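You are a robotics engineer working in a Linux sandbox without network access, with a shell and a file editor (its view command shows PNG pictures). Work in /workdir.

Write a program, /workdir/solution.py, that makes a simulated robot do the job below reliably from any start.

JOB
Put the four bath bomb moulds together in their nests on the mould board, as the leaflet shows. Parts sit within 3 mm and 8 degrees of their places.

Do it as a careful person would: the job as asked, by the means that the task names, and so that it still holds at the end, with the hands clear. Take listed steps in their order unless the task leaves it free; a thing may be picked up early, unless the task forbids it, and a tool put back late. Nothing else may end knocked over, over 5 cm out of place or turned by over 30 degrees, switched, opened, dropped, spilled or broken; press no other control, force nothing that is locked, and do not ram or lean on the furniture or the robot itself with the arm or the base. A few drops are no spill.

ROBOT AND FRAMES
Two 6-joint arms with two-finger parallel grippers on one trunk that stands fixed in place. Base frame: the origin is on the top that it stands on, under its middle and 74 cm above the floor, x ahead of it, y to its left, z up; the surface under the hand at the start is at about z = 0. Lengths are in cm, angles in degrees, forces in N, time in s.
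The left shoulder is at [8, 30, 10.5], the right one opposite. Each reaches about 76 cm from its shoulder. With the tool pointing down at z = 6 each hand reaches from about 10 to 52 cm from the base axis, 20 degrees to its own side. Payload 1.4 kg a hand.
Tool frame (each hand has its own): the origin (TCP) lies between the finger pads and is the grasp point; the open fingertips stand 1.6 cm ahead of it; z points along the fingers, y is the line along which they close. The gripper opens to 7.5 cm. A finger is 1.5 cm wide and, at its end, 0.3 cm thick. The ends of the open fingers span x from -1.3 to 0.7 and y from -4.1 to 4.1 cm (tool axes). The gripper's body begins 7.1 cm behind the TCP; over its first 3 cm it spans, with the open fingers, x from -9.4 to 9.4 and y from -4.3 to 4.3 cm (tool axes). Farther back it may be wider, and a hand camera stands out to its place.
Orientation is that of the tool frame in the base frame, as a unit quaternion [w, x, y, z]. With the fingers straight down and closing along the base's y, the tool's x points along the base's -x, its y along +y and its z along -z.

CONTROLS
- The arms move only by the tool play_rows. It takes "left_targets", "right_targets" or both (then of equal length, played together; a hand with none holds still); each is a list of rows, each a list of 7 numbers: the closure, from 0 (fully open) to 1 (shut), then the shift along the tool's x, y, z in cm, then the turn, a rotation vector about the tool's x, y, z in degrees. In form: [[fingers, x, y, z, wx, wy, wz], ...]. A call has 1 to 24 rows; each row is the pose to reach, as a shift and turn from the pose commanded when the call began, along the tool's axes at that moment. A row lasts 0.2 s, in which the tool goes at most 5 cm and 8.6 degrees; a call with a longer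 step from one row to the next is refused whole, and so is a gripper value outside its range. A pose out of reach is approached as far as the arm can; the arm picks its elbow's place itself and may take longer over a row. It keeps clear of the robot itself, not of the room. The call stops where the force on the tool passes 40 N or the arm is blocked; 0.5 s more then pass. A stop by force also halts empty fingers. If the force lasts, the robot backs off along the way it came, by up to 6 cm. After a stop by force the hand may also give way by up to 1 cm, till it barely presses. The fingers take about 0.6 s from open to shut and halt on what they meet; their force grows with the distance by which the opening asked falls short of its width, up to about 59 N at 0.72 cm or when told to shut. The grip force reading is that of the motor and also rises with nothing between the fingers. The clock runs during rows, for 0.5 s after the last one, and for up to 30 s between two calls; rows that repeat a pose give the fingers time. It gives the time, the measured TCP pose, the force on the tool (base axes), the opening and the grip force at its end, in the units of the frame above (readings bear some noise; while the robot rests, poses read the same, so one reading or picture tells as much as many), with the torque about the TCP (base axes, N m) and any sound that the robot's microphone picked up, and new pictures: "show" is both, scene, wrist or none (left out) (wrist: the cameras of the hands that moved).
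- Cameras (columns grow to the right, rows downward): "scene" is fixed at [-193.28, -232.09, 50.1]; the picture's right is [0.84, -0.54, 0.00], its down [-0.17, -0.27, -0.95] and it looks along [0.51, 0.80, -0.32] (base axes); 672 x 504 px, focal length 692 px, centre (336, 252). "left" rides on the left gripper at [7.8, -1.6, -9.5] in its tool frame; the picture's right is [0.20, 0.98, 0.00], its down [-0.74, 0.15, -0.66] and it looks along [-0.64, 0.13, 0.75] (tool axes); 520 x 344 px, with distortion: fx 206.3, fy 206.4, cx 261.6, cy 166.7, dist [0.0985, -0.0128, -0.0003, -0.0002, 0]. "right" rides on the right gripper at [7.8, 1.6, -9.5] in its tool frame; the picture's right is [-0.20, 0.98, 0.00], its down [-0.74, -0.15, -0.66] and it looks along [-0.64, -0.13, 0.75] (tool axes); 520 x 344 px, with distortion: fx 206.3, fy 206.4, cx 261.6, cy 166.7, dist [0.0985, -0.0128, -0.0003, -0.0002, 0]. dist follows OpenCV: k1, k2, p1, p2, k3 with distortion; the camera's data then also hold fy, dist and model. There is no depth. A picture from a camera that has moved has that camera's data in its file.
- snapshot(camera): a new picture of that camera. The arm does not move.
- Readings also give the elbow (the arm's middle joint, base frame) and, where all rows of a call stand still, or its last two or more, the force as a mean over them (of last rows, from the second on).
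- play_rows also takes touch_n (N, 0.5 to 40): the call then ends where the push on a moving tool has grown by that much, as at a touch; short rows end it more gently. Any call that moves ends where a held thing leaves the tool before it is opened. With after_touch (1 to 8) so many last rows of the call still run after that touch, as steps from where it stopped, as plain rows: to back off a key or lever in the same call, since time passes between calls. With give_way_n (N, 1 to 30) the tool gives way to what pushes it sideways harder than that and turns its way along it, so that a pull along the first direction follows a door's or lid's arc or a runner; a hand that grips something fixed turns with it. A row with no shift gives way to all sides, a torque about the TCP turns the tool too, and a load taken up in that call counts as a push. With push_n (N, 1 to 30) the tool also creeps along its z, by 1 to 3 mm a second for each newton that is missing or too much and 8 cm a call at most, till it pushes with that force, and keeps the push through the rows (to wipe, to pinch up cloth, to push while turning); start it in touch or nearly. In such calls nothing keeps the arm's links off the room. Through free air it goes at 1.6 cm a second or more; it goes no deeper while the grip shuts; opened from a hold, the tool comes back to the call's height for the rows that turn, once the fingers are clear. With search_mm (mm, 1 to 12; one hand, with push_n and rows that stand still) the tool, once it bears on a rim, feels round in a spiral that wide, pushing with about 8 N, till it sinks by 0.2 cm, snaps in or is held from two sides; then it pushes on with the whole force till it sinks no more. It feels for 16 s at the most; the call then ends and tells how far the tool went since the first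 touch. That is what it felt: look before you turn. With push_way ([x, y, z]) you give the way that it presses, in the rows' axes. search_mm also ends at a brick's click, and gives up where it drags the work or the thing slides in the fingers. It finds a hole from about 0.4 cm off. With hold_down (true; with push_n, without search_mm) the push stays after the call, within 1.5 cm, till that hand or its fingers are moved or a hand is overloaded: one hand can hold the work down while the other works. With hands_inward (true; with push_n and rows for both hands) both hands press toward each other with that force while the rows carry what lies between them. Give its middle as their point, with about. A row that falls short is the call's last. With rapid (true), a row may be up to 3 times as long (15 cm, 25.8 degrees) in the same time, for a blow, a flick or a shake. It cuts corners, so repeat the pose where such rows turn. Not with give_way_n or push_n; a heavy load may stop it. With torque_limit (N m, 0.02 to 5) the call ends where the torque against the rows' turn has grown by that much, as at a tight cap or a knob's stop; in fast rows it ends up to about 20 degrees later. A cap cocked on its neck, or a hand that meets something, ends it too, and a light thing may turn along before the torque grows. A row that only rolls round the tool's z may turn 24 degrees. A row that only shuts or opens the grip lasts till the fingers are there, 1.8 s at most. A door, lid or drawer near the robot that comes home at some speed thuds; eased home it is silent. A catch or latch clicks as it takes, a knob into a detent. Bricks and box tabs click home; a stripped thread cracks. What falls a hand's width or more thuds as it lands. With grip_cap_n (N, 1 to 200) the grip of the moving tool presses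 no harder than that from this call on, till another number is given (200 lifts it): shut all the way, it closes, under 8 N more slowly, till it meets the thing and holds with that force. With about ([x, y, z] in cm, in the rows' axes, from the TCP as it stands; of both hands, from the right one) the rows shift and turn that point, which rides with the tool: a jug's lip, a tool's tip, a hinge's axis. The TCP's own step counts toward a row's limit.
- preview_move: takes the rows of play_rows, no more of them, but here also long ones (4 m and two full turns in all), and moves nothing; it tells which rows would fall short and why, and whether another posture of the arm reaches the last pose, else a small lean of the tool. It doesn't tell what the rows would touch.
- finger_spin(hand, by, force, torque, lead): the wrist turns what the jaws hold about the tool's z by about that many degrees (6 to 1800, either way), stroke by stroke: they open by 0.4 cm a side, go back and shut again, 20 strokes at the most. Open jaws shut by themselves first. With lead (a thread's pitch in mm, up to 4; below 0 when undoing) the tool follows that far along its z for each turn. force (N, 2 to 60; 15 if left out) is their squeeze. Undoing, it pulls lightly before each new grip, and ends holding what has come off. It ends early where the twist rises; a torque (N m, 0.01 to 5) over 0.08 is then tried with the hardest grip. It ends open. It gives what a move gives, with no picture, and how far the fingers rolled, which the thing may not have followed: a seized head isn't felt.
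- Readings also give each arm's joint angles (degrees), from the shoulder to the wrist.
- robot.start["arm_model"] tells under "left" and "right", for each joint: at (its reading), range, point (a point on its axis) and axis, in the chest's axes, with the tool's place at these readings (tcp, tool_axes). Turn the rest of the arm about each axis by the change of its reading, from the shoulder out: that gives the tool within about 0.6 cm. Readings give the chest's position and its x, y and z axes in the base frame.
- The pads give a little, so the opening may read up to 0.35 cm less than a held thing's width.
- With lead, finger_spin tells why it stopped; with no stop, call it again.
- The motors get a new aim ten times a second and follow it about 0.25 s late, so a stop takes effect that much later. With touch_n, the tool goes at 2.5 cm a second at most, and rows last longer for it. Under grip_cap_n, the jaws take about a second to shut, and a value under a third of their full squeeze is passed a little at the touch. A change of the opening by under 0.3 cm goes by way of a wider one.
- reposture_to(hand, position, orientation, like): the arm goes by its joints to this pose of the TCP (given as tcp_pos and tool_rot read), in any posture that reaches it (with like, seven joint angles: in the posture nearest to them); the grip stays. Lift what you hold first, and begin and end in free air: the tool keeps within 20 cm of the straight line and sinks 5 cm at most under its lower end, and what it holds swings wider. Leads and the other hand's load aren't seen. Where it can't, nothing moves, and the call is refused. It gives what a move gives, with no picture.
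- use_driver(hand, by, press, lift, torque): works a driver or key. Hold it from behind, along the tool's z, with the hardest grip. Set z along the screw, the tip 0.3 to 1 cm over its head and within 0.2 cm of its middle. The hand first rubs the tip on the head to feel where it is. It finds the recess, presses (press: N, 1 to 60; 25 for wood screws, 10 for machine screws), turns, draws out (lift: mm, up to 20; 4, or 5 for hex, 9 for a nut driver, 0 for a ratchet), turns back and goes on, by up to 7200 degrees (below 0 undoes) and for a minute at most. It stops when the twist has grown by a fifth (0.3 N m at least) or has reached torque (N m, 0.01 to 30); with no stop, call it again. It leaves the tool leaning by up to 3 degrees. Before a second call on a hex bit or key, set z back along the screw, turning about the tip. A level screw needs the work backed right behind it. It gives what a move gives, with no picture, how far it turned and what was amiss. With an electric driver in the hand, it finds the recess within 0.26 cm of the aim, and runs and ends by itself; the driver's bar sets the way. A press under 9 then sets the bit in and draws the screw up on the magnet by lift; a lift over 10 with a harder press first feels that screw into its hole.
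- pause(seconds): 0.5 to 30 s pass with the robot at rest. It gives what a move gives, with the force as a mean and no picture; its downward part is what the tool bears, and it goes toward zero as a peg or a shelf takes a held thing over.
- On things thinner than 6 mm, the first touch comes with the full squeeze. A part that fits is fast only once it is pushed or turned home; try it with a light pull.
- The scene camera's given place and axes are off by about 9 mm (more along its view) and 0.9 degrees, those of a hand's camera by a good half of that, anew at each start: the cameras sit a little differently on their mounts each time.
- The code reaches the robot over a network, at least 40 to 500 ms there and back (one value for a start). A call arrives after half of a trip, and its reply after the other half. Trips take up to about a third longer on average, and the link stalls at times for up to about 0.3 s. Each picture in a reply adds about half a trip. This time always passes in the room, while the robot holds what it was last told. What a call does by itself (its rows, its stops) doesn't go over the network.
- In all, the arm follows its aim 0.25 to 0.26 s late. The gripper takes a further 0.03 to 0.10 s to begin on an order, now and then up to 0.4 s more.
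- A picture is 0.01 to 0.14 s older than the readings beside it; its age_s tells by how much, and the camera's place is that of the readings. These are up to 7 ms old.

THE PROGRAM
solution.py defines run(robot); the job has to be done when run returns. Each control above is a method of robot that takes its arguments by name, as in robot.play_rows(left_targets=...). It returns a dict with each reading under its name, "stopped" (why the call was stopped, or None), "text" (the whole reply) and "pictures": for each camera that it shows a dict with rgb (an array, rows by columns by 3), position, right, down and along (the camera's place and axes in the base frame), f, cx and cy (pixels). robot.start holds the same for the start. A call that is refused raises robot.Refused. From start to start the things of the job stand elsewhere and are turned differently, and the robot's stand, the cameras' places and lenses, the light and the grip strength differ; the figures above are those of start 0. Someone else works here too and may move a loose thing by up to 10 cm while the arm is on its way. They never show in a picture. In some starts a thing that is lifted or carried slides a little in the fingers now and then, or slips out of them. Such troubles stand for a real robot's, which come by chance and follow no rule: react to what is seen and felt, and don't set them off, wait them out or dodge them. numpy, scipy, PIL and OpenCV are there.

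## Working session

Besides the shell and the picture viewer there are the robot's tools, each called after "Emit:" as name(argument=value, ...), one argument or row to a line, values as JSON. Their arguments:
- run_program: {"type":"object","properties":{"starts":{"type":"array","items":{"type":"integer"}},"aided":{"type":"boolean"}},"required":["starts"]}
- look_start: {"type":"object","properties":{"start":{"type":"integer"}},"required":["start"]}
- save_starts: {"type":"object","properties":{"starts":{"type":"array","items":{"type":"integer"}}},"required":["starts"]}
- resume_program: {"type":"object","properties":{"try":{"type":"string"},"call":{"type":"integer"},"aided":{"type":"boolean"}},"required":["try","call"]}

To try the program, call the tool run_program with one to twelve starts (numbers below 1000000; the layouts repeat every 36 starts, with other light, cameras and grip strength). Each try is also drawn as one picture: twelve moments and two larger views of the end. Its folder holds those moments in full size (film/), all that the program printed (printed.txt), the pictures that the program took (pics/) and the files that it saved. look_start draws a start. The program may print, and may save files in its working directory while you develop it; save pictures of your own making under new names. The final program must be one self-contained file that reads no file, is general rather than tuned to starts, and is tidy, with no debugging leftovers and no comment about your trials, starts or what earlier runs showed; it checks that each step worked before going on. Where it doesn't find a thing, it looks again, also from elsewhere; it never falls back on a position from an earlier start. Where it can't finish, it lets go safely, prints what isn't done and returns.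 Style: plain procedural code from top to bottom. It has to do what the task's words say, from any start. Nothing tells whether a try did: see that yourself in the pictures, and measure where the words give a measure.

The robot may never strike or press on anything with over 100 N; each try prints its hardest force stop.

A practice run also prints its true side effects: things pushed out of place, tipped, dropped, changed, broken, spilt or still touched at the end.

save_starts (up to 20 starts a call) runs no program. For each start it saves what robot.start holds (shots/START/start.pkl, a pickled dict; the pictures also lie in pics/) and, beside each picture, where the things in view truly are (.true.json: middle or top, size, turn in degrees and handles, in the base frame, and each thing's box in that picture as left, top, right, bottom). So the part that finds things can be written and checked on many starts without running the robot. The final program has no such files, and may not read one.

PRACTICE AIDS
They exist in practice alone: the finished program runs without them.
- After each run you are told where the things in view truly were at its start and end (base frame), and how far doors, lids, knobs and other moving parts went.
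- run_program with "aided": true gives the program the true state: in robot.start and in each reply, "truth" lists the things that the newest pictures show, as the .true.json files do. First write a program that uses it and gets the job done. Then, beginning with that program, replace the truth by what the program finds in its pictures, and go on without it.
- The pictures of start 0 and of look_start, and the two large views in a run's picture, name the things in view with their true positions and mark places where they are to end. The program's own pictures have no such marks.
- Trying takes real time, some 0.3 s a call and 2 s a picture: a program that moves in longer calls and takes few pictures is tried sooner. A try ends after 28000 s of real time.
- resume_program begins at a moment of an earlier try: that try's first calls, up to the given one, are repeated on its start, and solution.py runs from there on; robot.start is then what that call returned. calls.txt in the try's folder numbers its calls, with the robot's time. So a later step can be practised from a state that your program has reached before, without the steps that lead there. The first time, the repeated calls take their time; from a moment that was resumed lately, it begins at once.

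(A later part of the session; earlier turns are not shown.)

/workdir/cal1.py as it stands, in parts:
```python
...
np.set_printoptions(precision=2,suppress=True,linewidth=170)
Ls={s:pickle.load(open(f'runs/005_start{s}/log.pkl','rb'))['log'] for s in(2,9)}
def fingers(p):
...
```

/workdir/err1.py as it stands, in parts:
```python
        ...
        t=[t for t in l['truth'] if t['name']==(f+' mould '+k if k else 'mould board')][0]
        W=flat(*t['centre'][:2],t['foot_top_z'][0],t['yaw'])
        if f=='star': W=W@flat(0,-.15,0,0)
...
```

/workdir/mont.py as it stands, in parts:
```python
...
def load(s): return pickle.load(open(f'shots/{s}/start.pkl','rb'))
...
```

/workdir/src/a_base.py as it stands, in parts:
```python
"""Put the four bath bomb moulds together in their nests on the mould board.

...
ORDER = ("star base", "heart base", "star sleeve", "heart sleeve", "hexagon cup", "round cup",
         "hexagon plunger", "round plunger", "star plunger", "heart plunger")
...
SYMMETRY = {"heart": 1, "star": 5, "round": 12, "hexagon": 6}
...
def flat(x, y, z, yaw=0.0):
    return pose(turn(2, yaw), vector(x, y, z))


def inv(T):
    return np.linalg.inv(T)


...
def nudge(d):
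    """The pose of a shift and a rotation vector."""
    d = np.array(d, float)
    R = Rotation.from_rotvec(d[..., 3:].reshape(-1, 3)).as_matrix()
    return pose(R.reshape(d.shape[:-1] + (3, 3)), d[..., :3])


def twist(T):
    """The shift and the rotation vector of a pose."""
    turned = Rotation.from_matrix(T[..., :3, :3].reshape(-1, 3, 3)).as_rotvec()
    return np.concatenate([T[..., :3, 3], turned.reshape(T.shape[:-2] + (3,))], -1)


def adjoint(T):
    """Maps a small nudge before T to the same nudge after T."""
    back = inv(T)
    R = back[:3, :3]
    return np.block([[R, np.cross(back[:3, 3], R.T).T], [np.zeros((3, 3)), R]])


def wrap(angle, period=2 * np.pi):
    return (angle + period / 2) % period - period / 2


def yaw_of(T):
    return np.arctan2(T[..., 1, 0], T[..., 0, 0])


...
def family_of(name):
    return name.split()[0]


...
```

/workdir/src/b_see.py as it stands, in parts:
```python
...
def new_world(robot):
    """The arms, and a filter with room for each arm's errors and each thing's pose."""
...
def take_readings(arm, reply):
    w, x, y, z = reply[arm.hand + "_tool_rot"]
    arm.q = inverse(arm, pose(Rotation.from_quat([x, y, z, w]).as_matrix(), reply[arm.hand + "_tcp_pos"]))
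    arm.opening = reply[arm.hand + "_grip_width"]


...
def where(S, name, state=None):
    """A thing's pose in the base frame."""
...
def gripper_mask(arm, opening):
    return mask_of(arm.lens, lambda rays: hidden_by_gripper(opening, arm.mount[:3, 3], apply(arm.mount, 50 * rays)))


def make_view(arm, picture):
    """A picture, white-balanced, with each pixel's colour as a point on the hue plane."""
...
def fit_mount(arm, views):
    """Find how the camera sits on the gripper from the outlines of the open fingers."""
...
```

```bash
        if other == "board" or (length(np.cross(seen[k], middle)) < 4.5 * length(seen[k])).any():
            k = k[~hidden_by_walls(SHAPES[other].fat_walls, inv(D)[:3, 3], apply(inv(D), seen[k]))]
    beyond = eye + 3 * (shape.points[k] + 0.02 * outward[k] - eye)
    outline = (a[k] != b[k]) & ~hidden_by_walls(shape.walls, eye, beyond)
    return (k[outline], outline[outline]) if name == "board" else (k, outline)


def match_edges(view, name, C, k, outline, reach):
    """Look across a thing's edges for dark rims, for its colour's border or, close by, for any step."""
    shape = SHAPES[name]
    uv, normal = edge_lines(view.arm.lens, C, shape.points[k], shape.ways[k], (shape.face + shape.other)[k])
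    steps, shade = across_edges(view.image, uv, normal, reach)
    change = shade[:, 2:] - shade[:, :-2]
    if name == "board":
        strength = np.maximum(change.mean(2) - 6, 0)
    elif reach > 3:
        hue = rad(HUE[family_of(name)][0])
        colour = across_edges(view.chroma, uv, normal, reach)[1] @ [np.cos(hue), np.sin(hue)]
        strength = 500 * np.maximum(colour[:, :-2] - colour[:, 2:], 0) * outline[:, None]
    else:
        strength = length(change) / 1.7
    offset, strength = strongest(steps, strength, reach)
    return uv + normal * offset[:, None], normal, np.clip((strength - 2.5) / 7, 0, 1)


def state_slopes(S, view, name, state, camera_slopes):
    """How a thing's pose as the camera sees it changes with the filter's state."""
    slopes, on = np.zeros((6, len(state))), S.things[name].on
    slopes[:, S.slots[name]] = np.eye(6)
    if on == "board":
        slopes[:, S.slots["board"]] = adjoint(own_pose(S, name, state))
    if on != view.arm.hand:
        slopes[:, view.arm.slot] = -adjoint(in_camera(S, view, name, state)) @ camera_slopes
    return slopes


def fit_edges(S, view, names, reaches):
    """An iterated Kalman update on the things' edges. It changes nothing yet.

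    Gives the new state and covariance, how surprising they are, and for each thing
    the number of edge points in sight and the share of them that fit.
    """
    lens, state, cov = view.arm.lens, S.state.copy(), S.cov
    varied = state + 1e-4 * np.eye(len(state))[view.arm.slot]
    camera_slopes = twist(inv(camera_pose(S, view)) @ camera_pose(S, view, varied)).T / 1e-4
    for step, reach in enumerate(reaches):
        if step in (0, len(reaches) - 3):
            edges = {name: visible_edges(S, view, name, state) for name in names}
            fits = {name: (0, 0.0) for name in names}
        found = {name: match_edges(view, name, in_camera(S, view, name, state), *edges[name], reach)
                 for name in names if len(edges[name][0]) > 8}
        for _ in range(2):
            A, g = np.zeros_like(cov), np.zeros_like(state)
            for name, (spots, normal, sure) in found.items():
                points = SHAPES[name].points[edges[name][0]]
                error, J = edge_errors(lens, in_camera(S, view, name, state), points, spots, normal)
                weight = sure / (1 + (error / (0.25 * reach)) ** 2) / (0.3 * reach) ** 2
                weight *= min(1, 100 / (sure.sum() + 1))
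                slopes = state_slopes(S, view, name, state, camera_slopes)
                A += slopes.T @ (J.T @ (J * weight[:, None])) @ slopes
                g -= slopes.T @ (J.T @ (weight * error))
                fits[name] = (len(points), float(np.mean((sure > 0.2) & (abs(error) < 0.8))))
            spread = np.eye(len(state)) + A @ S.cov
            pull = np.linalg.solve(spread, g + A @ (state - S.state))
            state = S.state + S.cov @ pull
    cov = np.linalg.solve(spread.T, S.cov)
    return Record(state=state, cov=(cov + cov.T) / 2, surprise=pull @ S.cov @ pull, fits=fits)


def fits_well(name, fit):
    count, share = fit.fits[name]
    return count >= 25 and share >= 0.55


def observe(S, view, names, reaches=(5, 3, 3, 2, 2)):
    """Update the filter with those of the things that show where they are expected. Gives their names."""
    fade_wobble(S, view.arm, view.q)
    names, loosened = [name for name in names if name in S.things], False
    while names:
        fit = fit_edges(S, view, names, reaches)
        poor = [name for name in names if not fits_well(name, fit)]
        if not loosened and (fit.surprise > 30 or any(fit.fits[name][0] >= 25 for name in poor)):
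            loosened, before = True, S.cov.copy()
            for name in names:
                loosen(S, name, (0.2, 0.2, 3, 4) if S.things[name].on in HANDS else (0.2, 0, 0, 2))
        elif poor:
            names = [name for name in names if name not in poor]
        else:
            S.state, S.cov = fit.state, fit.cov
            return names
    if loosened:
        S.cov = before
    return []


# ---------------------------------------------------------------- finding things

def hidden_by_scenery(S, eye, points):
    back = inv(S.leaflet)
    return np.any([hidden_by_hull(corners, apply(back, [eye])[0], apply(back, points))
                   for corners in leaflet_boxes()], 0)


def from_above(S, view, image, xs, ys, z):
    """A picture laid out on a level plane, with the mask of the cells that it shows."""
    points = apply(inv(camera_pose(S, view)), vector(*np.meshgrid(xs, ys), z))
    uv = pixels(view.arm.lens, points)
    shown = (sample(view.free.astype(np.uint8), uv) > 0) & (points[..., 2] > 1) & (length(points) < 55)
    return sample(image, uv), shown


def board_guesses(S, view):
    """Poses at which the dark nest rims, and the parts in them, would match the picture best."""
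    cell, half = 0.4, 24
    xs, ys = np.arange(-5, 68, cell), np.arange(-85, 70, cell)
    dark = cv2.morphologyEx(view.image.max(2), cv2.MORPH_BLACKHAT, np.ones((15, 15), np.uint8))
    rims = [SHAPES["board"].points[SHAPES["board"].other[:, 2] > 0]]
    rims += [apply(flat(*at, 0), np.c_[grow(outline_of(f), by), outline_of(f)[:, 0]])
             for f, at in NEST.items() for by in (-0.5, -1.0, 1.7)]
    layers = [(np.minimum(dark / 60, 1), RIM_TOP, rims[0], np.vstack(rims[1:]))]
    for family in {family_of(name) for name, thing in S.things.items() if thing.on == "board"}:
        top = max(own_pose(S, name)[2, 3] + min(HEIGHT[kind_of(name)], 4.4) for name, thing in S.things.items()
                  if thing.on == "board" and family_of(name) == family and kind_of(name) != "plunger")
        ring = np.c_[polygon(1.4, 12) + NEST[family], np.zeros(12)]
        layers.append((0.25 * colour_mask(view, family).astype(np.float32), top - 0.5, ring, None))
    maps = [np.multiply(*from_above(S, view, image, xs, ys, z)) for image, z, _, _ in layers]
    rows, columns = np.nonzero(maps[0])
    if len(rows) < 100:
        return []
    crop = np.s_[max(rows.min() - 5, 0):rows.max() + 5, max(columns.min() - 5, 0):columns.max() + 5]
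    maps = [cv2.GaussianBlur(layer[crop], (0, 0), 1.0) for layer in maps]
    guesses = []
    for yaw in rad(np.arange(0, 360, 6)):
        score = 0
        for layer, (_, _, plus, minus) in zip(maps, layers):
            kernel = np.zeros((2 * half + 1, 2 * half + 1), np.float32)
            for points, sign in ((plus, 1), (minus, -1)):
                if points is not None:
                    at = np.clip(np.round(points @ turn(2, yaw).T / cell).astype(int) + half, 0, 2 * half)
                    np.add.at(kernel, (at[:, 1], at[:, 0]), sign / len(points))
            score = score + cv2.filter2D(layer, -1, kernel, borderType=cv2.BORDER_CONSTANT)
        i, j = np.unravel_index(score.argmax(), score.shape)
        guesses.append((score[i, j], flat(xs[crop[1]][j], ys[crop[0]][i], 0, yaw)))
    guesses.sort(key=lambda guess: -guess[0])
    distinct = []
    for score, T in guesses:
        if score > 0.1 and all(length(twist(inv(T) @ other) * [1, 1, 1, 1, 1, 8]) > 2.5 for other in distinct):
            distinct.append(T)
    return distinct[:5]


def try_poses(S, view, name, candidates, reaches, share=0.6):
    """Fit a thing from each of some (on, pose, spread), and keep the best fit if it is good."""
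    fade_wobble(S, view.arm, view.q)
    before = dict(S.things), S.state, S.cov
    best = (share,) + before
    for on, T, spread in candidates:
        S.things, S.state, S.cov = dict(before[0]), before[1].copy(), before[2].copy()
        set_thing(S, name, on, T, spread)
        fit = fit_edges(S, view, [name], reaches)
        if fits_well(name, fit) and fit.surprise < 35 and fit.fits[name][1] > best[0]:
            best = fit.fits[name][1], S.things, fit.state, fit.cov
    S.things, S.state, S.cov = best[1:]
    return best[0] > share


def find_board(S, view):
    """Search a picture for the board. Where it has not moved, this also sharpens the arm's errors."""
    wide = (10, 8, 6, 4, 3, 2, 2)
    guesses = [("table", T, (3, 0.03, 0.05, 8)) for T in board_guesses(S, view)]
    bare = not any(thing.on == "board" for thing in S.things.values())
    before = dict(S.things), S.state.copy(), S.cov.copy()
    if not try_poses(S, view, "board", guesses, wide, 0.8 if bare else 0.7):
        return False
    C = in_camera(S, view, "board")
    if bare and len(visible_edges(S, view, "board", S.state)[0]) < 250:
        S.things, S.state, S.cov = before
        return False
    if "board" in before[0]:
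        after = S.things, S.state, S.cov
        S.things, S.state, S.cov = before
        if not observe_pose(S, view, "board", C):
            S.things, S.state, S.cov = after
    return True


def observe_pose(S, view, name, C):
    """Update the filter with a thing's pose in the camera's frame, unless that is far from what it holds."""
    state = S.state
    noise = np.diag(np.r_[0.06, 0.06, 0.1, rad([0.4, 0.4, 0.2])] ** 2)
    for _ in range(4):
        varied = state + 1e-4 * np.eye(len(state))[view.arm.slot]
        camera_slopes = twist(inv(camera_pose(S, view, state)) @ camera_pose(S, view, varied)).T / 1e-4
        H = state_slopes(S, view, name, state, camera_slopes)
        gap = twist(inv(in_camera(S, view, name, state)) @ C) + H @ (state - S.state)
        trust = inv(H @ S.cov @ H.T + noise)
        state = S.state + S.cov @ H.T @ trust @ gap
    if gap @ trust @ gap > 35:
        return False
    S.state, S.cov = state, S.cov - S.cov @ H.T @ trust @ H @ S.cov
    return True


def find_leaflet(S, views):
    """Find the leaflet by its coloured drawings. Its frame is at the middle of its foot."""
    maps = [(inv(camera_pose(S, view)), view,
             {f: cv2.GaussianBlur(colour_mask(view, f, 0.04).astype(np.float32), (0, 0), 3) for f in DRAWINGS})
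            for view in views]

    def scores(poses):
        total = np.zeros(len(poses))
        for family, spots in DRAWINGS.items():
            left, up = np.transpose(spots)
            points = apply(poses, vector(up * np.sin(LEAFLET_TILT), left, up * np.cos(LEAFLET_TILT)))
            total += np.max([sample(colours[family] * view.free, pixels(view.arm.lens, apply(back, points)))
                             for back, view, colours in maps], 0).sum(1)
        return total

    poses = flat(*np.reshape(np.meshgrid(np.arange(28, 56), np.arange(-60, 45), 0, rad([-6, 0, 6])), (4, -1)))
    for step in (0.6, 0.3, 0.15):
        shifts = np.reshape(np.meshgrid(*[np.arange(-3, 4) * step] * 3), (3, -1))
        poses = poses[scores(poses).argmax()] @ flat(shifts[0], shifts[1], 0, shifts[2] / 20)
    score = scores(poses)
    if score.max() > 5:
        S.leaflet = poses[score.argmax()]
    return score.max() > 5


def silhouette(lens, name, C, origin=(0, 0), size=None):
    mask = np.zeros((size or lens.size)[::-1], np.uint8)
    for outer, _, low, high in SHAPES[name].prisms:
        rings = vector(outer[:, 0], outer[:, 1], np.array([[low], [high]]))
        uv = np.int32(8 * (pixels(lens, apply(C, rings)) - origin))
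        for ring in uv:
            cv2.fillPoly(mask, [ring], 1, shift=3)
        for side in np.stack([uv[0], uv[1], np.roll(uv[1], 1, 0), np.roll(uv[0], 1, 0)], 1):
            cv2.fillConvexPoly(mask, side, 1, shift=3)
    return mask > 0


def find_blobs(S, view, family):
    """Patches of a family's colour on the table, each with the mask of where it could have shown."""
    lens, camera = view.arm.lens, camera_pose(S, view)
    free = view.free & ~mask_of(lens, lambda rays: hidden_by_scenery(
        S, camera[:3, 3], on_level(camera, rays, 2.0)))
    for name, thing in S.things.items():
        if name != "board" and (thing.on == view.arm.hand or name in S.done):
            C = in_camera(S, view, name)
            if C[2, 3] > 3:
                free &= cv2.dilate(silhouette(lens, name, C).astype(np.uint8), np.ones((5, 5))) == 0
    mask = cv2.morphologyEx((colour_mask(view, family) & free).astype(np.uint8), cv2.MORPH_CLOSE, np.ones((3, 3)))
    for other in HUE:
        if other != family:
            free &= ~colour_mask(view, other)
    blobs = []
    for contour in cv2.findContours(mask, cv2.RETR_EXTERNAL, cv2.CHAIN_APPROX_SIMPLE)[0]:
        if cv2.contourArea(contour) > 100:
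            filled = cv2.drawContours(np.zeros_like(mask), [contour], -1, 1, -1)
            filled = cv2.morphologyEx(filled, cv2.MORPH_OPEN, np.ones((3, 3))) > 0
            if filled.sum() > 100:
                ray = lens.rays[filled].mean(0)
                at = on_level(camera, ray[None], 2.0)[0]
                reach = length(at - camera[:3, 3])
                if reach < 60 and 3 < filled.sum() * (reach / lens.focal[0]) ** 2 / length(ray) ** 3 < 70:
                    blobs.append(Record(mask=filled, free=free | filled, at=at))
    return blobs


def on_level(camera, rays, z):
    """Where rays of a camera meet a level plane; those that miss it end far off."""
    ways = rays @ camera[:3, :3].T
    return camera[:3, 3] + ways * ((z - camera[2, 3]) / np.minimum(ways[:, 2], -0.05))[:, None]


def match_blob(S, view, blob, name, stances):
    """How well a part covers a blob in each stance: a list of (overlap, pose), the best first."""
    lens, camera = view.arm.lens, camera_pose(S, view)
    x, y, w, h = cv2.boundingRect(blob.mask.astype(np.uint8))
    pad = max(w, h) // 2
    origin, size = (x - pad, y - pad), (w + 2 * pad, h + 2 * pad)
    mask, free = (np.pad(m, pad)[y:y + size[1], x:x + size[0]] for m in (blob.mask, blob.free))
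    rays = np.pad(lens.rays, ((pad, pad), (pad, pad), (0, 0)), "edge")[y:y + size[1], x:x + size[0]]
    aim, middle, matches = on_level(camera, rays[mask].mean(0)[None], 0.0)[0], None, []
    for stance in stances:
        centre = apply(stance, [(0, 0, HEIGHT[kind_of(name)] / 2)])[0]
        middle = on_level(camera, rays[mask].mean(0)[None], centre[2])[0] if middle is None else middle
        for step in range(3 if matches else 5):
            T = pose(t=middle - centre) @ stance
            drawn = silhouette(lens, name, inv(camera) @ T, origin, size)
            shown = drawn & free
            if shown.sum() < 20:
                return sorted(matches, key=lambda match: -match[0])
            at = on_level(camera, rays[shown].mean(0)[None], 0.0)[0]
            way = middle - camera[:3, 3]
            way += (aim - at) * -way[2] / camera[2, 3]
            scale = np.sqrt(shown.sum() / mask.sum()) * (1 - 0.5 / np.sqrt(mask.sum()))
            level = np.clip(camera[2, 3] + scale * way[2], centre[2] - 1.0, centre[2] + 1.5)
            middle = camera[:3, 3] + way * (level - camera[2, 3]) / way[2]
        if shown.sum() > 0.6 * drawn.sum():
            matches.append(((shown & mask).sum() / (shown | mask).sum(), T))
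    return sorted(matches, key=lambda match: -match[0])


def upright_stances(name):
    period = 2 * np.pi / SYMMETRY[family_of(name)]
    return [flat(0, 0, TRAY_FLOOR / 2, yaw) for yaw in np.arange(0, period - 0.01, rad(12 + 20 * (period < 0.6)))]


def find_parts(S, view, wanted):
    """Look for loose parts in a picture and note those found. Gives their names."""
    found, camera = [], camera_pose(S, view)
    for family in {family_of(name) for name in wanted}:
        loose = [name for name in ORDER if family_of(name) == family and name not in S.done
                 and name != view.arm.held]
        offers = []
        for blob in find_blobs(S, view, family):
            matches = {name: match_blob(S, view, blob, name, upright_stances(name)) for name in loose}
            best = max([match[0][0] for match in matches.values() if match], default=0)
            offers += [(match[0][0], name, match, blob) for name, match in matches.items()
                       if match and match[0][0] > max(0.74, best - 0.02) and name in wanted]
        taken = []
        for best, name, matches, blob in sorted(offers, key=lambda offer: -offer[0]):
            if name in found or any(blob is other for other in taken):
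                continue
            poses = []
            for overlap, T in matches:
                if overlap > best - 0.04 and all(abs(wrap(yaw_of(T) - yaw_of(other), 2 * np.pi / SYMMETRY[family]))
                                                 > rad(20) for other in poses):
                    way = apply(T, [(0, 0, 2)])[0] - camera[:3, 3]
                    poses.append(pose(t=way * (TRAY_FLOOR / 2 - T[2, 3]) / way[2]) @ T)
            if try_poses(S, view, name, [("table", T, (1.5, 0.22, 0.1, 12)) for T in poses[:3]], (6, 5, 4, 3, 2, 2), 0.55):
                found.append(name)
                taken.append(blob)
    return found
E
```

```text
(no output)
```

```bash
cd /workdir && export OMP_NUM_THREADS=1 OPENBLAS_NUM_THREADS=1 && cat src/a_base.py src/b_see.py > core.py && cat > t1.py <<'E'
import pickle,time,sys
from core import *
import core
np.set_printoptions(precision=2,suppress=True,linewidth=170)
s=int(sys.argv[1])
D=pickle.load(open(f'runs/005_start{s}/log.pkl','rb'))
t=time.time();S=new_world(Record(start=D['start']));print('world',time.time()-t)
T=np.random.randn(6)*.3;X=nudge(np.r_[3,2,1,.3,.2,.5]);d=T*1e-4;print('adj',abs(twist(inv(X)@nudge(d)@X)-adjoint(X)@d).max())
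V=[]
for l in D['log'][:21 if s==2 else None]:
    arm=S.arms[l['h']];take_readings(arm,l['r']);v=make_view(arm,l['pic']);v.l=l;V.append(v)
print('view',(time.time()-t)/len(V))
for h,arm in S.arms.items():
    vs=[v for v in V if v.arm is arm]
    if not vs: continue
    m0=arm.mount;fit_mount(arm,vs[:4]);print(h,twist(inv(m0)@arm.mount)*[1,1,1,57,57,57])
    for v in vs: v.free=~gripper_mask(arm,v.opening)
def tru(v,name):
    n='mould board' if name=='board' else name.replace(' ',' mould ')
    t=[t for t in v.l['truth'] if t['name']==n]
    if not t: return None
    t=t[0];W=flat(*t['centre'][:2],t['foot_top_z'][0],rad(t['yaw']))
    return W@flat(0,-.15,0) if 'star' in name else W
def err(v,name):
    W=tru(v,name)
    if W is None: return 'NO TRUTH %s'%where(S,name)[:3,3]
    E=where(S,name);return np.r_[E[:3,3]-W[:3,3],np.degrees(wrap(yaw_of(E)-yaw_of(W),2*np.pi/SYMMETRY.get(family_of(name),1)))]
o=core.fit_edges
def fe(*a):
    f=o(*a);L.append((round(f.surprise),*[(c,round(x,2)) for c,x in f.fits.values()]));return f
core.fit_edges=fe
B=[v for v in V if v.l['tag']=='board']
for v in B[:14]+B[-6:]:
    t=time.time();L=[];ok=find_board(S,v);print(v.arm.hand,ok,err(v,'board') if 'board' in S.things else '',L,round(time.time()-t,1))
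t=time.time();print(find_leaflet(S,B),S.leaflet[:3,3],np.degrees(yaw_of(S.leaflet)),time.time()-t)
for i,v in enumerate(V):
    if i%2: continue
    t=time.time();L=[];f=find_parts(S,v,ORDER);print(i,v.l['tag'],round(time.time()-t,1),L)
    for n in f: print('    ',n,err(v,n))
pickle.dump((S,V),open('tmp/sv.pkl','wb'))
E
python3 t1.py 9
```

```text
world 0.1406397819519043
adj 2.5949262109198866e-09
view 0.03656676008894637
left [-0.33 -0.02  0.05 -0.3   0.24  0.37]
right [0.21 0.   0.7  0.32 0.06 0.25]
right True [ 1.3   0.09  0.   -1.43] [(1, (347, 0.98)), (1, (350, 0.2)), (0, (448, 0.12)), (1, (448, 0.11)), (1, (385, 0.4))] 0.4
right True [ 2.21 -0.81  0.   -1.28] [(1, (289, 1.0)), (5, (282, 0.18)), (1, (503, 0.09)), (1, (502, 0.33)), (1, (251, 0.3))] 0.4
right True [ 2.73 -0.52  0.   -1.17] [(0, (320, 0.99)), (4, (310, 0.23)), (1, (520, 0.13)), (2, (279, 0.29)), (0, (519, 0.31))] 0.5
right True [ 2.85 -0.85  0.   -1.2 ] [(1, (284, 0.98)), (0, (284, 0.19)), (0, (482, 0.17)), (1, (348, 0.45)), (1, (450, 0.11))] 0.4
right True [ 2.88 -0.88  0.   -1.19] [(0, (273, 0.98)), (2, (273, 0.16)), (0, (355, 0.45)), (0, (519, 0.17)), (1, (499, 0.13))] 0.4
right True [ 2.98 -1.07  0.   -1.72] [(0, (271, 0.98)), (1, (270, 0.23)), (0, (401, 0.4)), (1, (519, 0.11)), (0, (524, 0.19))] 0.5
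right False [ 2.98 -1.07  0.   -1.72] [(1, (426, 0.09)), (1, (321, 0.13)), (1, (428, 0.06)), (0, (495, 0.1)), (1, (433, 0.11))] 0.4
right False [ 2.98 -1.07  0.   -1.72] [(1, (455, 0.1)), (0, (407, 0.09)), (5, (492, 0.11)), (1, (232, 0.2)), (1, (497, 0.08))] 0.4
right False [ 2.98 -1.07  0.   -1.72] [(0, (205, 0.98)), (1, (510, 0.15)), (0, (385, 0.1)), (0, (383, 0.09)), (5, (405, 0.13))] 0.5
right False [ 2.98 -1.07  0.   -1.72] [(6, (303, 0.14)), (3, (355, 0.19)), (4, (450, 0.26)), (4, (347, 0.17)), (0, (490, 0.14))] 0.5
right False [ 2.98 -1.07  0.   -1.72] [(1, (396, 0.16)), (3, (231, 0.27)), (0, (206, 0.97)), (5, (251, 0.2)), (1, (469, 0.24))] 0.5
right False [ 2.98 -1.07  0.   -1.72] [(2, (432, 0.22)), (1, (199, 0.95)), (4, (217, 0.28)), (1, (470, 0.26)), (1, (305, 0.2))] 0.5
right False [ 2.98 -1.07  0.   -1.72] [(1, (212, 0.96)), (3, (253, 0.27)), (5, (450, 0.29)), (2, (315, 0.17)), (4, (213, 0.25))] 0.5
right False [ 2.98 -1.07  0.   -1.72] [(6, (301, 0.18)), (1, (203, 0.96)), (5, (232, 0.26)), (1, (303, 0.15)), (5, (510, 0.11))] 0.5
left True [1.29 0.26 0.   1.53] [(0, (284, 0.98)), (0, (274, 0.19)), (2, (468, 0.13)), (0, (471, 0.18)), (1, (271, 0.3))] 0.5
left True [1.11 0.42 0.01 1.79] [(2, (272, 0.98)), (1, (279, 0.21)), (1, (519, 0.19)), (1, (487, 0.34)), (2, (421, 0.38))] 0.4
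left True [0.86 0.61 0.01 2.24] [(1, (271, 0.99)), (1, (274, 0.26)), (1, (523, 0.22)), (2, (517, 0.33)), (1, (451, 0.37))] 0.4
left True [0.74 0.66 0.01 2.66] [(6, (312, 0.98)), (1, (302, 0.21)), (5, (297, 0.24)), (1, (325, 0.16)), (7, (414, 0.16))] 0.4
left True [0.8  0.63 0.01 2.43] [(1, (263, 0.98)), (4, (255, 0.14)), (0, (264, 0.22)), (1, (291, 0.18)), (0, (272, 0.12))] 0.4
left True [0.98 0.46 0.01 2.14] [(1, (280, 0.98)), (0, (278, 0.25)), (1, (417, 0.12)), (0, (276, 0.22)), (1, (409, 0.11))] 0.4
True [44.75  3.    0.  ] -1.2891550390443525 3.3393542766571045
0 home 0.7 [(3, (94, 0.88)), (2, (189, 0.65))]
     star base [ 1.71  0.55 -0.45  2.73]
     hexagon cup [1.94 0.03 0.31 1.15]
2 board 0.4 [(1, (86, 0.86))]
     star base [ 1.85 -0.21 -0.22  3.06]
4 board 0.5 [(4, (115, 0.66)), (6, (120, 0.64)), (4, (135, 0.41))]
     star sleeve [-0.02  2.11  0.39  2.38]
6 board 0.4 [(1, (186, 0.73)), (2, (68, 0.69)), (0, (75, 0.68))]
     star sleeve [0.7  2.13 0.18 2.37]
     hexagon plunger [ 0.5   1.71 -0.12 13.66]
8 board 0.5 [(1, (158, 0.77)), (2, (88, 0.83)), (3, (88, 0.83)), (5, (79, 0.77))]
     star plunger [-0.41  1.35  0.13  2.18]
     hexagon plunger [ 0.12  1.58 -0.1   1.78]
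     round cup [ -0.26   0.54   0.2  -10.  ]
10 board 0.6 [(1, (84, 0.77)), (1, (156, 0.88)), (3, (153, 0.85))]
     star plunger [-0.54 -0.47  0.23  4.28]
     hexagon plunger [-0.02  1.15 -0.36  0.55]
12 board 0.8 [(3, (83, 0.69)), (4, (89, 0.92)), (4, (82, 0.54)), (1, (158, 0.81)), (4, (159, 0.77)), (2, (159, 0.74)), (3, (156, 0.88)), (4, (156, 0.89))]
     heart base [-0.83  1.18 -0.17  3.32]
     star plunger [-0.45  1.67  0.19  2.77]
     hexagon plunger [0.1  1.71 0.06 1.79]
14 board 0.6 [(1, (89, 0.89)), (1, (82, 0.61)), (1, (81, 0.68)), (4, (150, 0.79))]
     heart base [-1.06  1.26  0.04  4.55]
     round cup [ -0.63   1.78   0.15 -10.  ]
16 home 0.7 [(2, (94, 0.89)), (1, (189, 0.63))]
     star base [ 1.86  0.57 -0.47  2.89]
     hexagon cup [2.04 0.   0.34 1.25]
18 home 0.7 [(7, (127, 0.71)), (0, (86, 0.81)), (2, (139, 0.81))]
     heart sleeve [1.88 0.27 0.29 1.95]
     star base [ 2.14  0.67 -0.24  2.42]
     round plunger [0.64 0.24 0.15 3.  ]
20 heart mould sleeve 0.7 [(3, (182, 0.79)), (1, (48, 0.88)), (0, (175, 0.78))]
     heart sleeve [1.48 0.43 0.15 2.27]
     star base [ 1.57  0.79 -0.4   1.92]
     hexagon cup [1.83 0.37 0.29 2.19]
22 heart mould sleeve 0.7 [(3, (176, 0.77)), (0, (47, 0.81))]
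     heart sleeve [1.79 0.49 0.14 2.56]
     star base [ 1.82  0.92 -0.23  2.46]
24 heart mould plunger 0.6 [(3, (64, 0.56)), (2, (64, 0.34)), (0, (55, 0.42)), (2, (141, 0.77))]
     heart plunger [1.   0.42 0.5  2.86]
     round plunger [0.82 0.71 0.26 3.  ]
26 heart mould plunger 0.8 [(1, (122, 0.68)), (6, (83, 0.66)), (6, (82, 0.76)), (1, (141, 0.86))]
     heart plunger [1.06 0.69 0.24 3.14]
     hexagon plunger [-0.06  3.07 -0.01  3.44]
     round plunger [0.8  0.95 0.34 3.  ]
28 star mould base 0.3 [(1, (48, 0.92))]
     star base [ 1.27  0.38 -0.27  2.39]
30 star mould base 0.4 [(1, (89, 0.75))]
     star base [ 1.66  0.64 -0.38  2.21]
32 round mould plunger 0.4 []
34 round mould plunger 0.5 [(9, (142, 0.82)), (10, (141, 0.63)), (2, (92, 0.6))]
     hexagon plunger [-0.    2.13  0.    1.69]
     round plunger [0.9  0.6  0.47 3.  ]
36 hexagon mould cup 0.7 [(0, (74, 0.97))]
     hexagon cup [1.5  0.01 0.14 2.73]
38 hexagon mould cup 0.9 [(1, (174, 0.75)), (3, (191, 0.43)), (11, (196, 0.34)), (1, (164, 0.84))]
     heart sleeve [1.24 0.15 0.01 2.82]
     hexagon cup [ 1.7  -0.02  0.19  2.47]
40 home 0.6 [(5, (189, 0.76)), (4, (152, 0.86)), (4, (138, 0.88)), (4, (77, 0.9))]
     star sleeve [ 0.52  1.81 -0.14  2.14]
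     star plunger [-0.2   1.14 -0.05  2.31]
     hexagon plunger [ 0.3   1.07 -0.01  2.6 ]
     round cup [ -0.02   0.72   0.16 -10.  ]
42 board 0.9 [(3, (85, 0.72)), (0, (78, 0.71)), (3, (92, 0.65)), (0, (0, 0.0)), (4, (152, 0.82))]
     heart sleeve [ 1.94 -1.22 -0.07  6.63]
     round plunger [ 0.72 -0.17  0.12  3.  ]
44 board 0.7 [(0, (0, 0.0)), (0, (0, 0.0)), (0, (0, 0.0)), (2, (87, 0.87))]
     star base [ 1.55 -0.19 -0.01  2.34]
46 board 0.9 [(2, (153, 0.73)), (2, (150, 0.61)), (1, (156, 0.76)), (1, (124, 0.75)), (0, (87, 0.87))]
     heart plunger [ 0.96 -0.31  0.07  2.87]
     heart sleeve [ 2.09 -0.6  -0.25  1.54]
     star base [ 1.89 -0.21 -0.17  1.94]
48 board 0.9 [(3, (189, 0.7)), (2, (183, 0.66)), (0, (168, 0.67)), (1, (87, 0.87)), (3, (152, 0.82)), (7, (151, 0.81))]
     heart sleeve [ 1.76 -0.54 -0.04  1.12]
     star base [ 1.61 -0.34 -0.1   2.27]
     hexagon cup [ 2.02 -0.22  0.47  3.74]
50 board 0.3 []
52 board 0.5 [(3, (187, 0.65)), (0, (54, 0.74))]
     star sleeve [0.19 1.36 0.07 2.6 ]
     star base [ 2.12 -0.58 -0.18  3.12]
54 board 0.5 [(1, (155, 0.83)), (4, (156, 0.86))]
     hexagon plunger [ 0.11  0.87 -0.23  0.65]
56 home 0.6 [(5, (189, 0.72)), (4, (152, 0.85)), (3, (138, 0.88)), (3, (71, 0.93))]
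     star sleeve [ 0.6   1.66 -0.2   2.08]
     star plunger [-0.07  1.13 -0.02  1.91]
     hexagon plunger [ 0.34  1.03 -0.03  1.99]
     round cup [  0.08   0.77   0.14 -10.  ]
58 home 0.6 [(2, (188, 0.75)), (3, (149, 0.9)), (1, (112, 0.86))]
     star sleeve [0.38 1.34 0.08 2.46]
     hexagon plunger [0.36 0.79 0.06 1.43]
     round plunger [ 1.04 -0.43  0.1   3.  ]
60 star mould sleeve 0.4 [(4, (221, 0.83))]
     star sleeve [ 0.08  1.82 -0.13  2.36]
62 star mould sleeve 0.4 [(2, (183, 0.69))]
     star sleeve [ 0.1   1.52 -0.01  2.09]
64 star mould plunger 0.5 [(5, (142, 0.88)), (5, (145, 0.8))]
     star plunger [-0.06  1.12  0.05  0.68]
     hexagon plunger [ 0.12  1.01 -0.03  1.07]
66 hexagon mould plunger 0.5 [(2, (193, 0.78)), (2, (79, 0.66))]
     star sleeve [ 0.08  1.68 -0.03  1.64]
     hexagon plunger [0.02 1.06 0.1  2.07]
68 hexagon mould plunger 0.7 [(3, (153, 0.84)), (3, (123, 0.87)), (2, (97, 0.69))]
     star plunger [-0.06  0.97 -0.06  1.53]
     hexagon plunger [0.31 0.94 0.11 1.89]
     round cup [  0.15   0.68   0.03 -10.  ]
70 round mould cup 0.6 [(4, (134, 0.88)), (0, (0, 0.0)), (6, (72, 0.96))]
     star plunger [-0.15  1.13 -0.09  1.79]
     round cup [ -0.01   0.77   0.27 -10.  ]
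72 round mould cup 0.9 [(0, (83, 0.96)), (2, (155, 0.75)), (7, (136, 0.8)), (7, (142, 0.89))]
     star sleeve [ 0.31  1.62 -0.06  1.82]
     star plunger [ 0.06  1.3  -0.08  0.5 ]
     hexagon plunger [0.29 1.14 0.05 1.78]
     round cup [  0.1    0.9    0.26 -10.  ]
```

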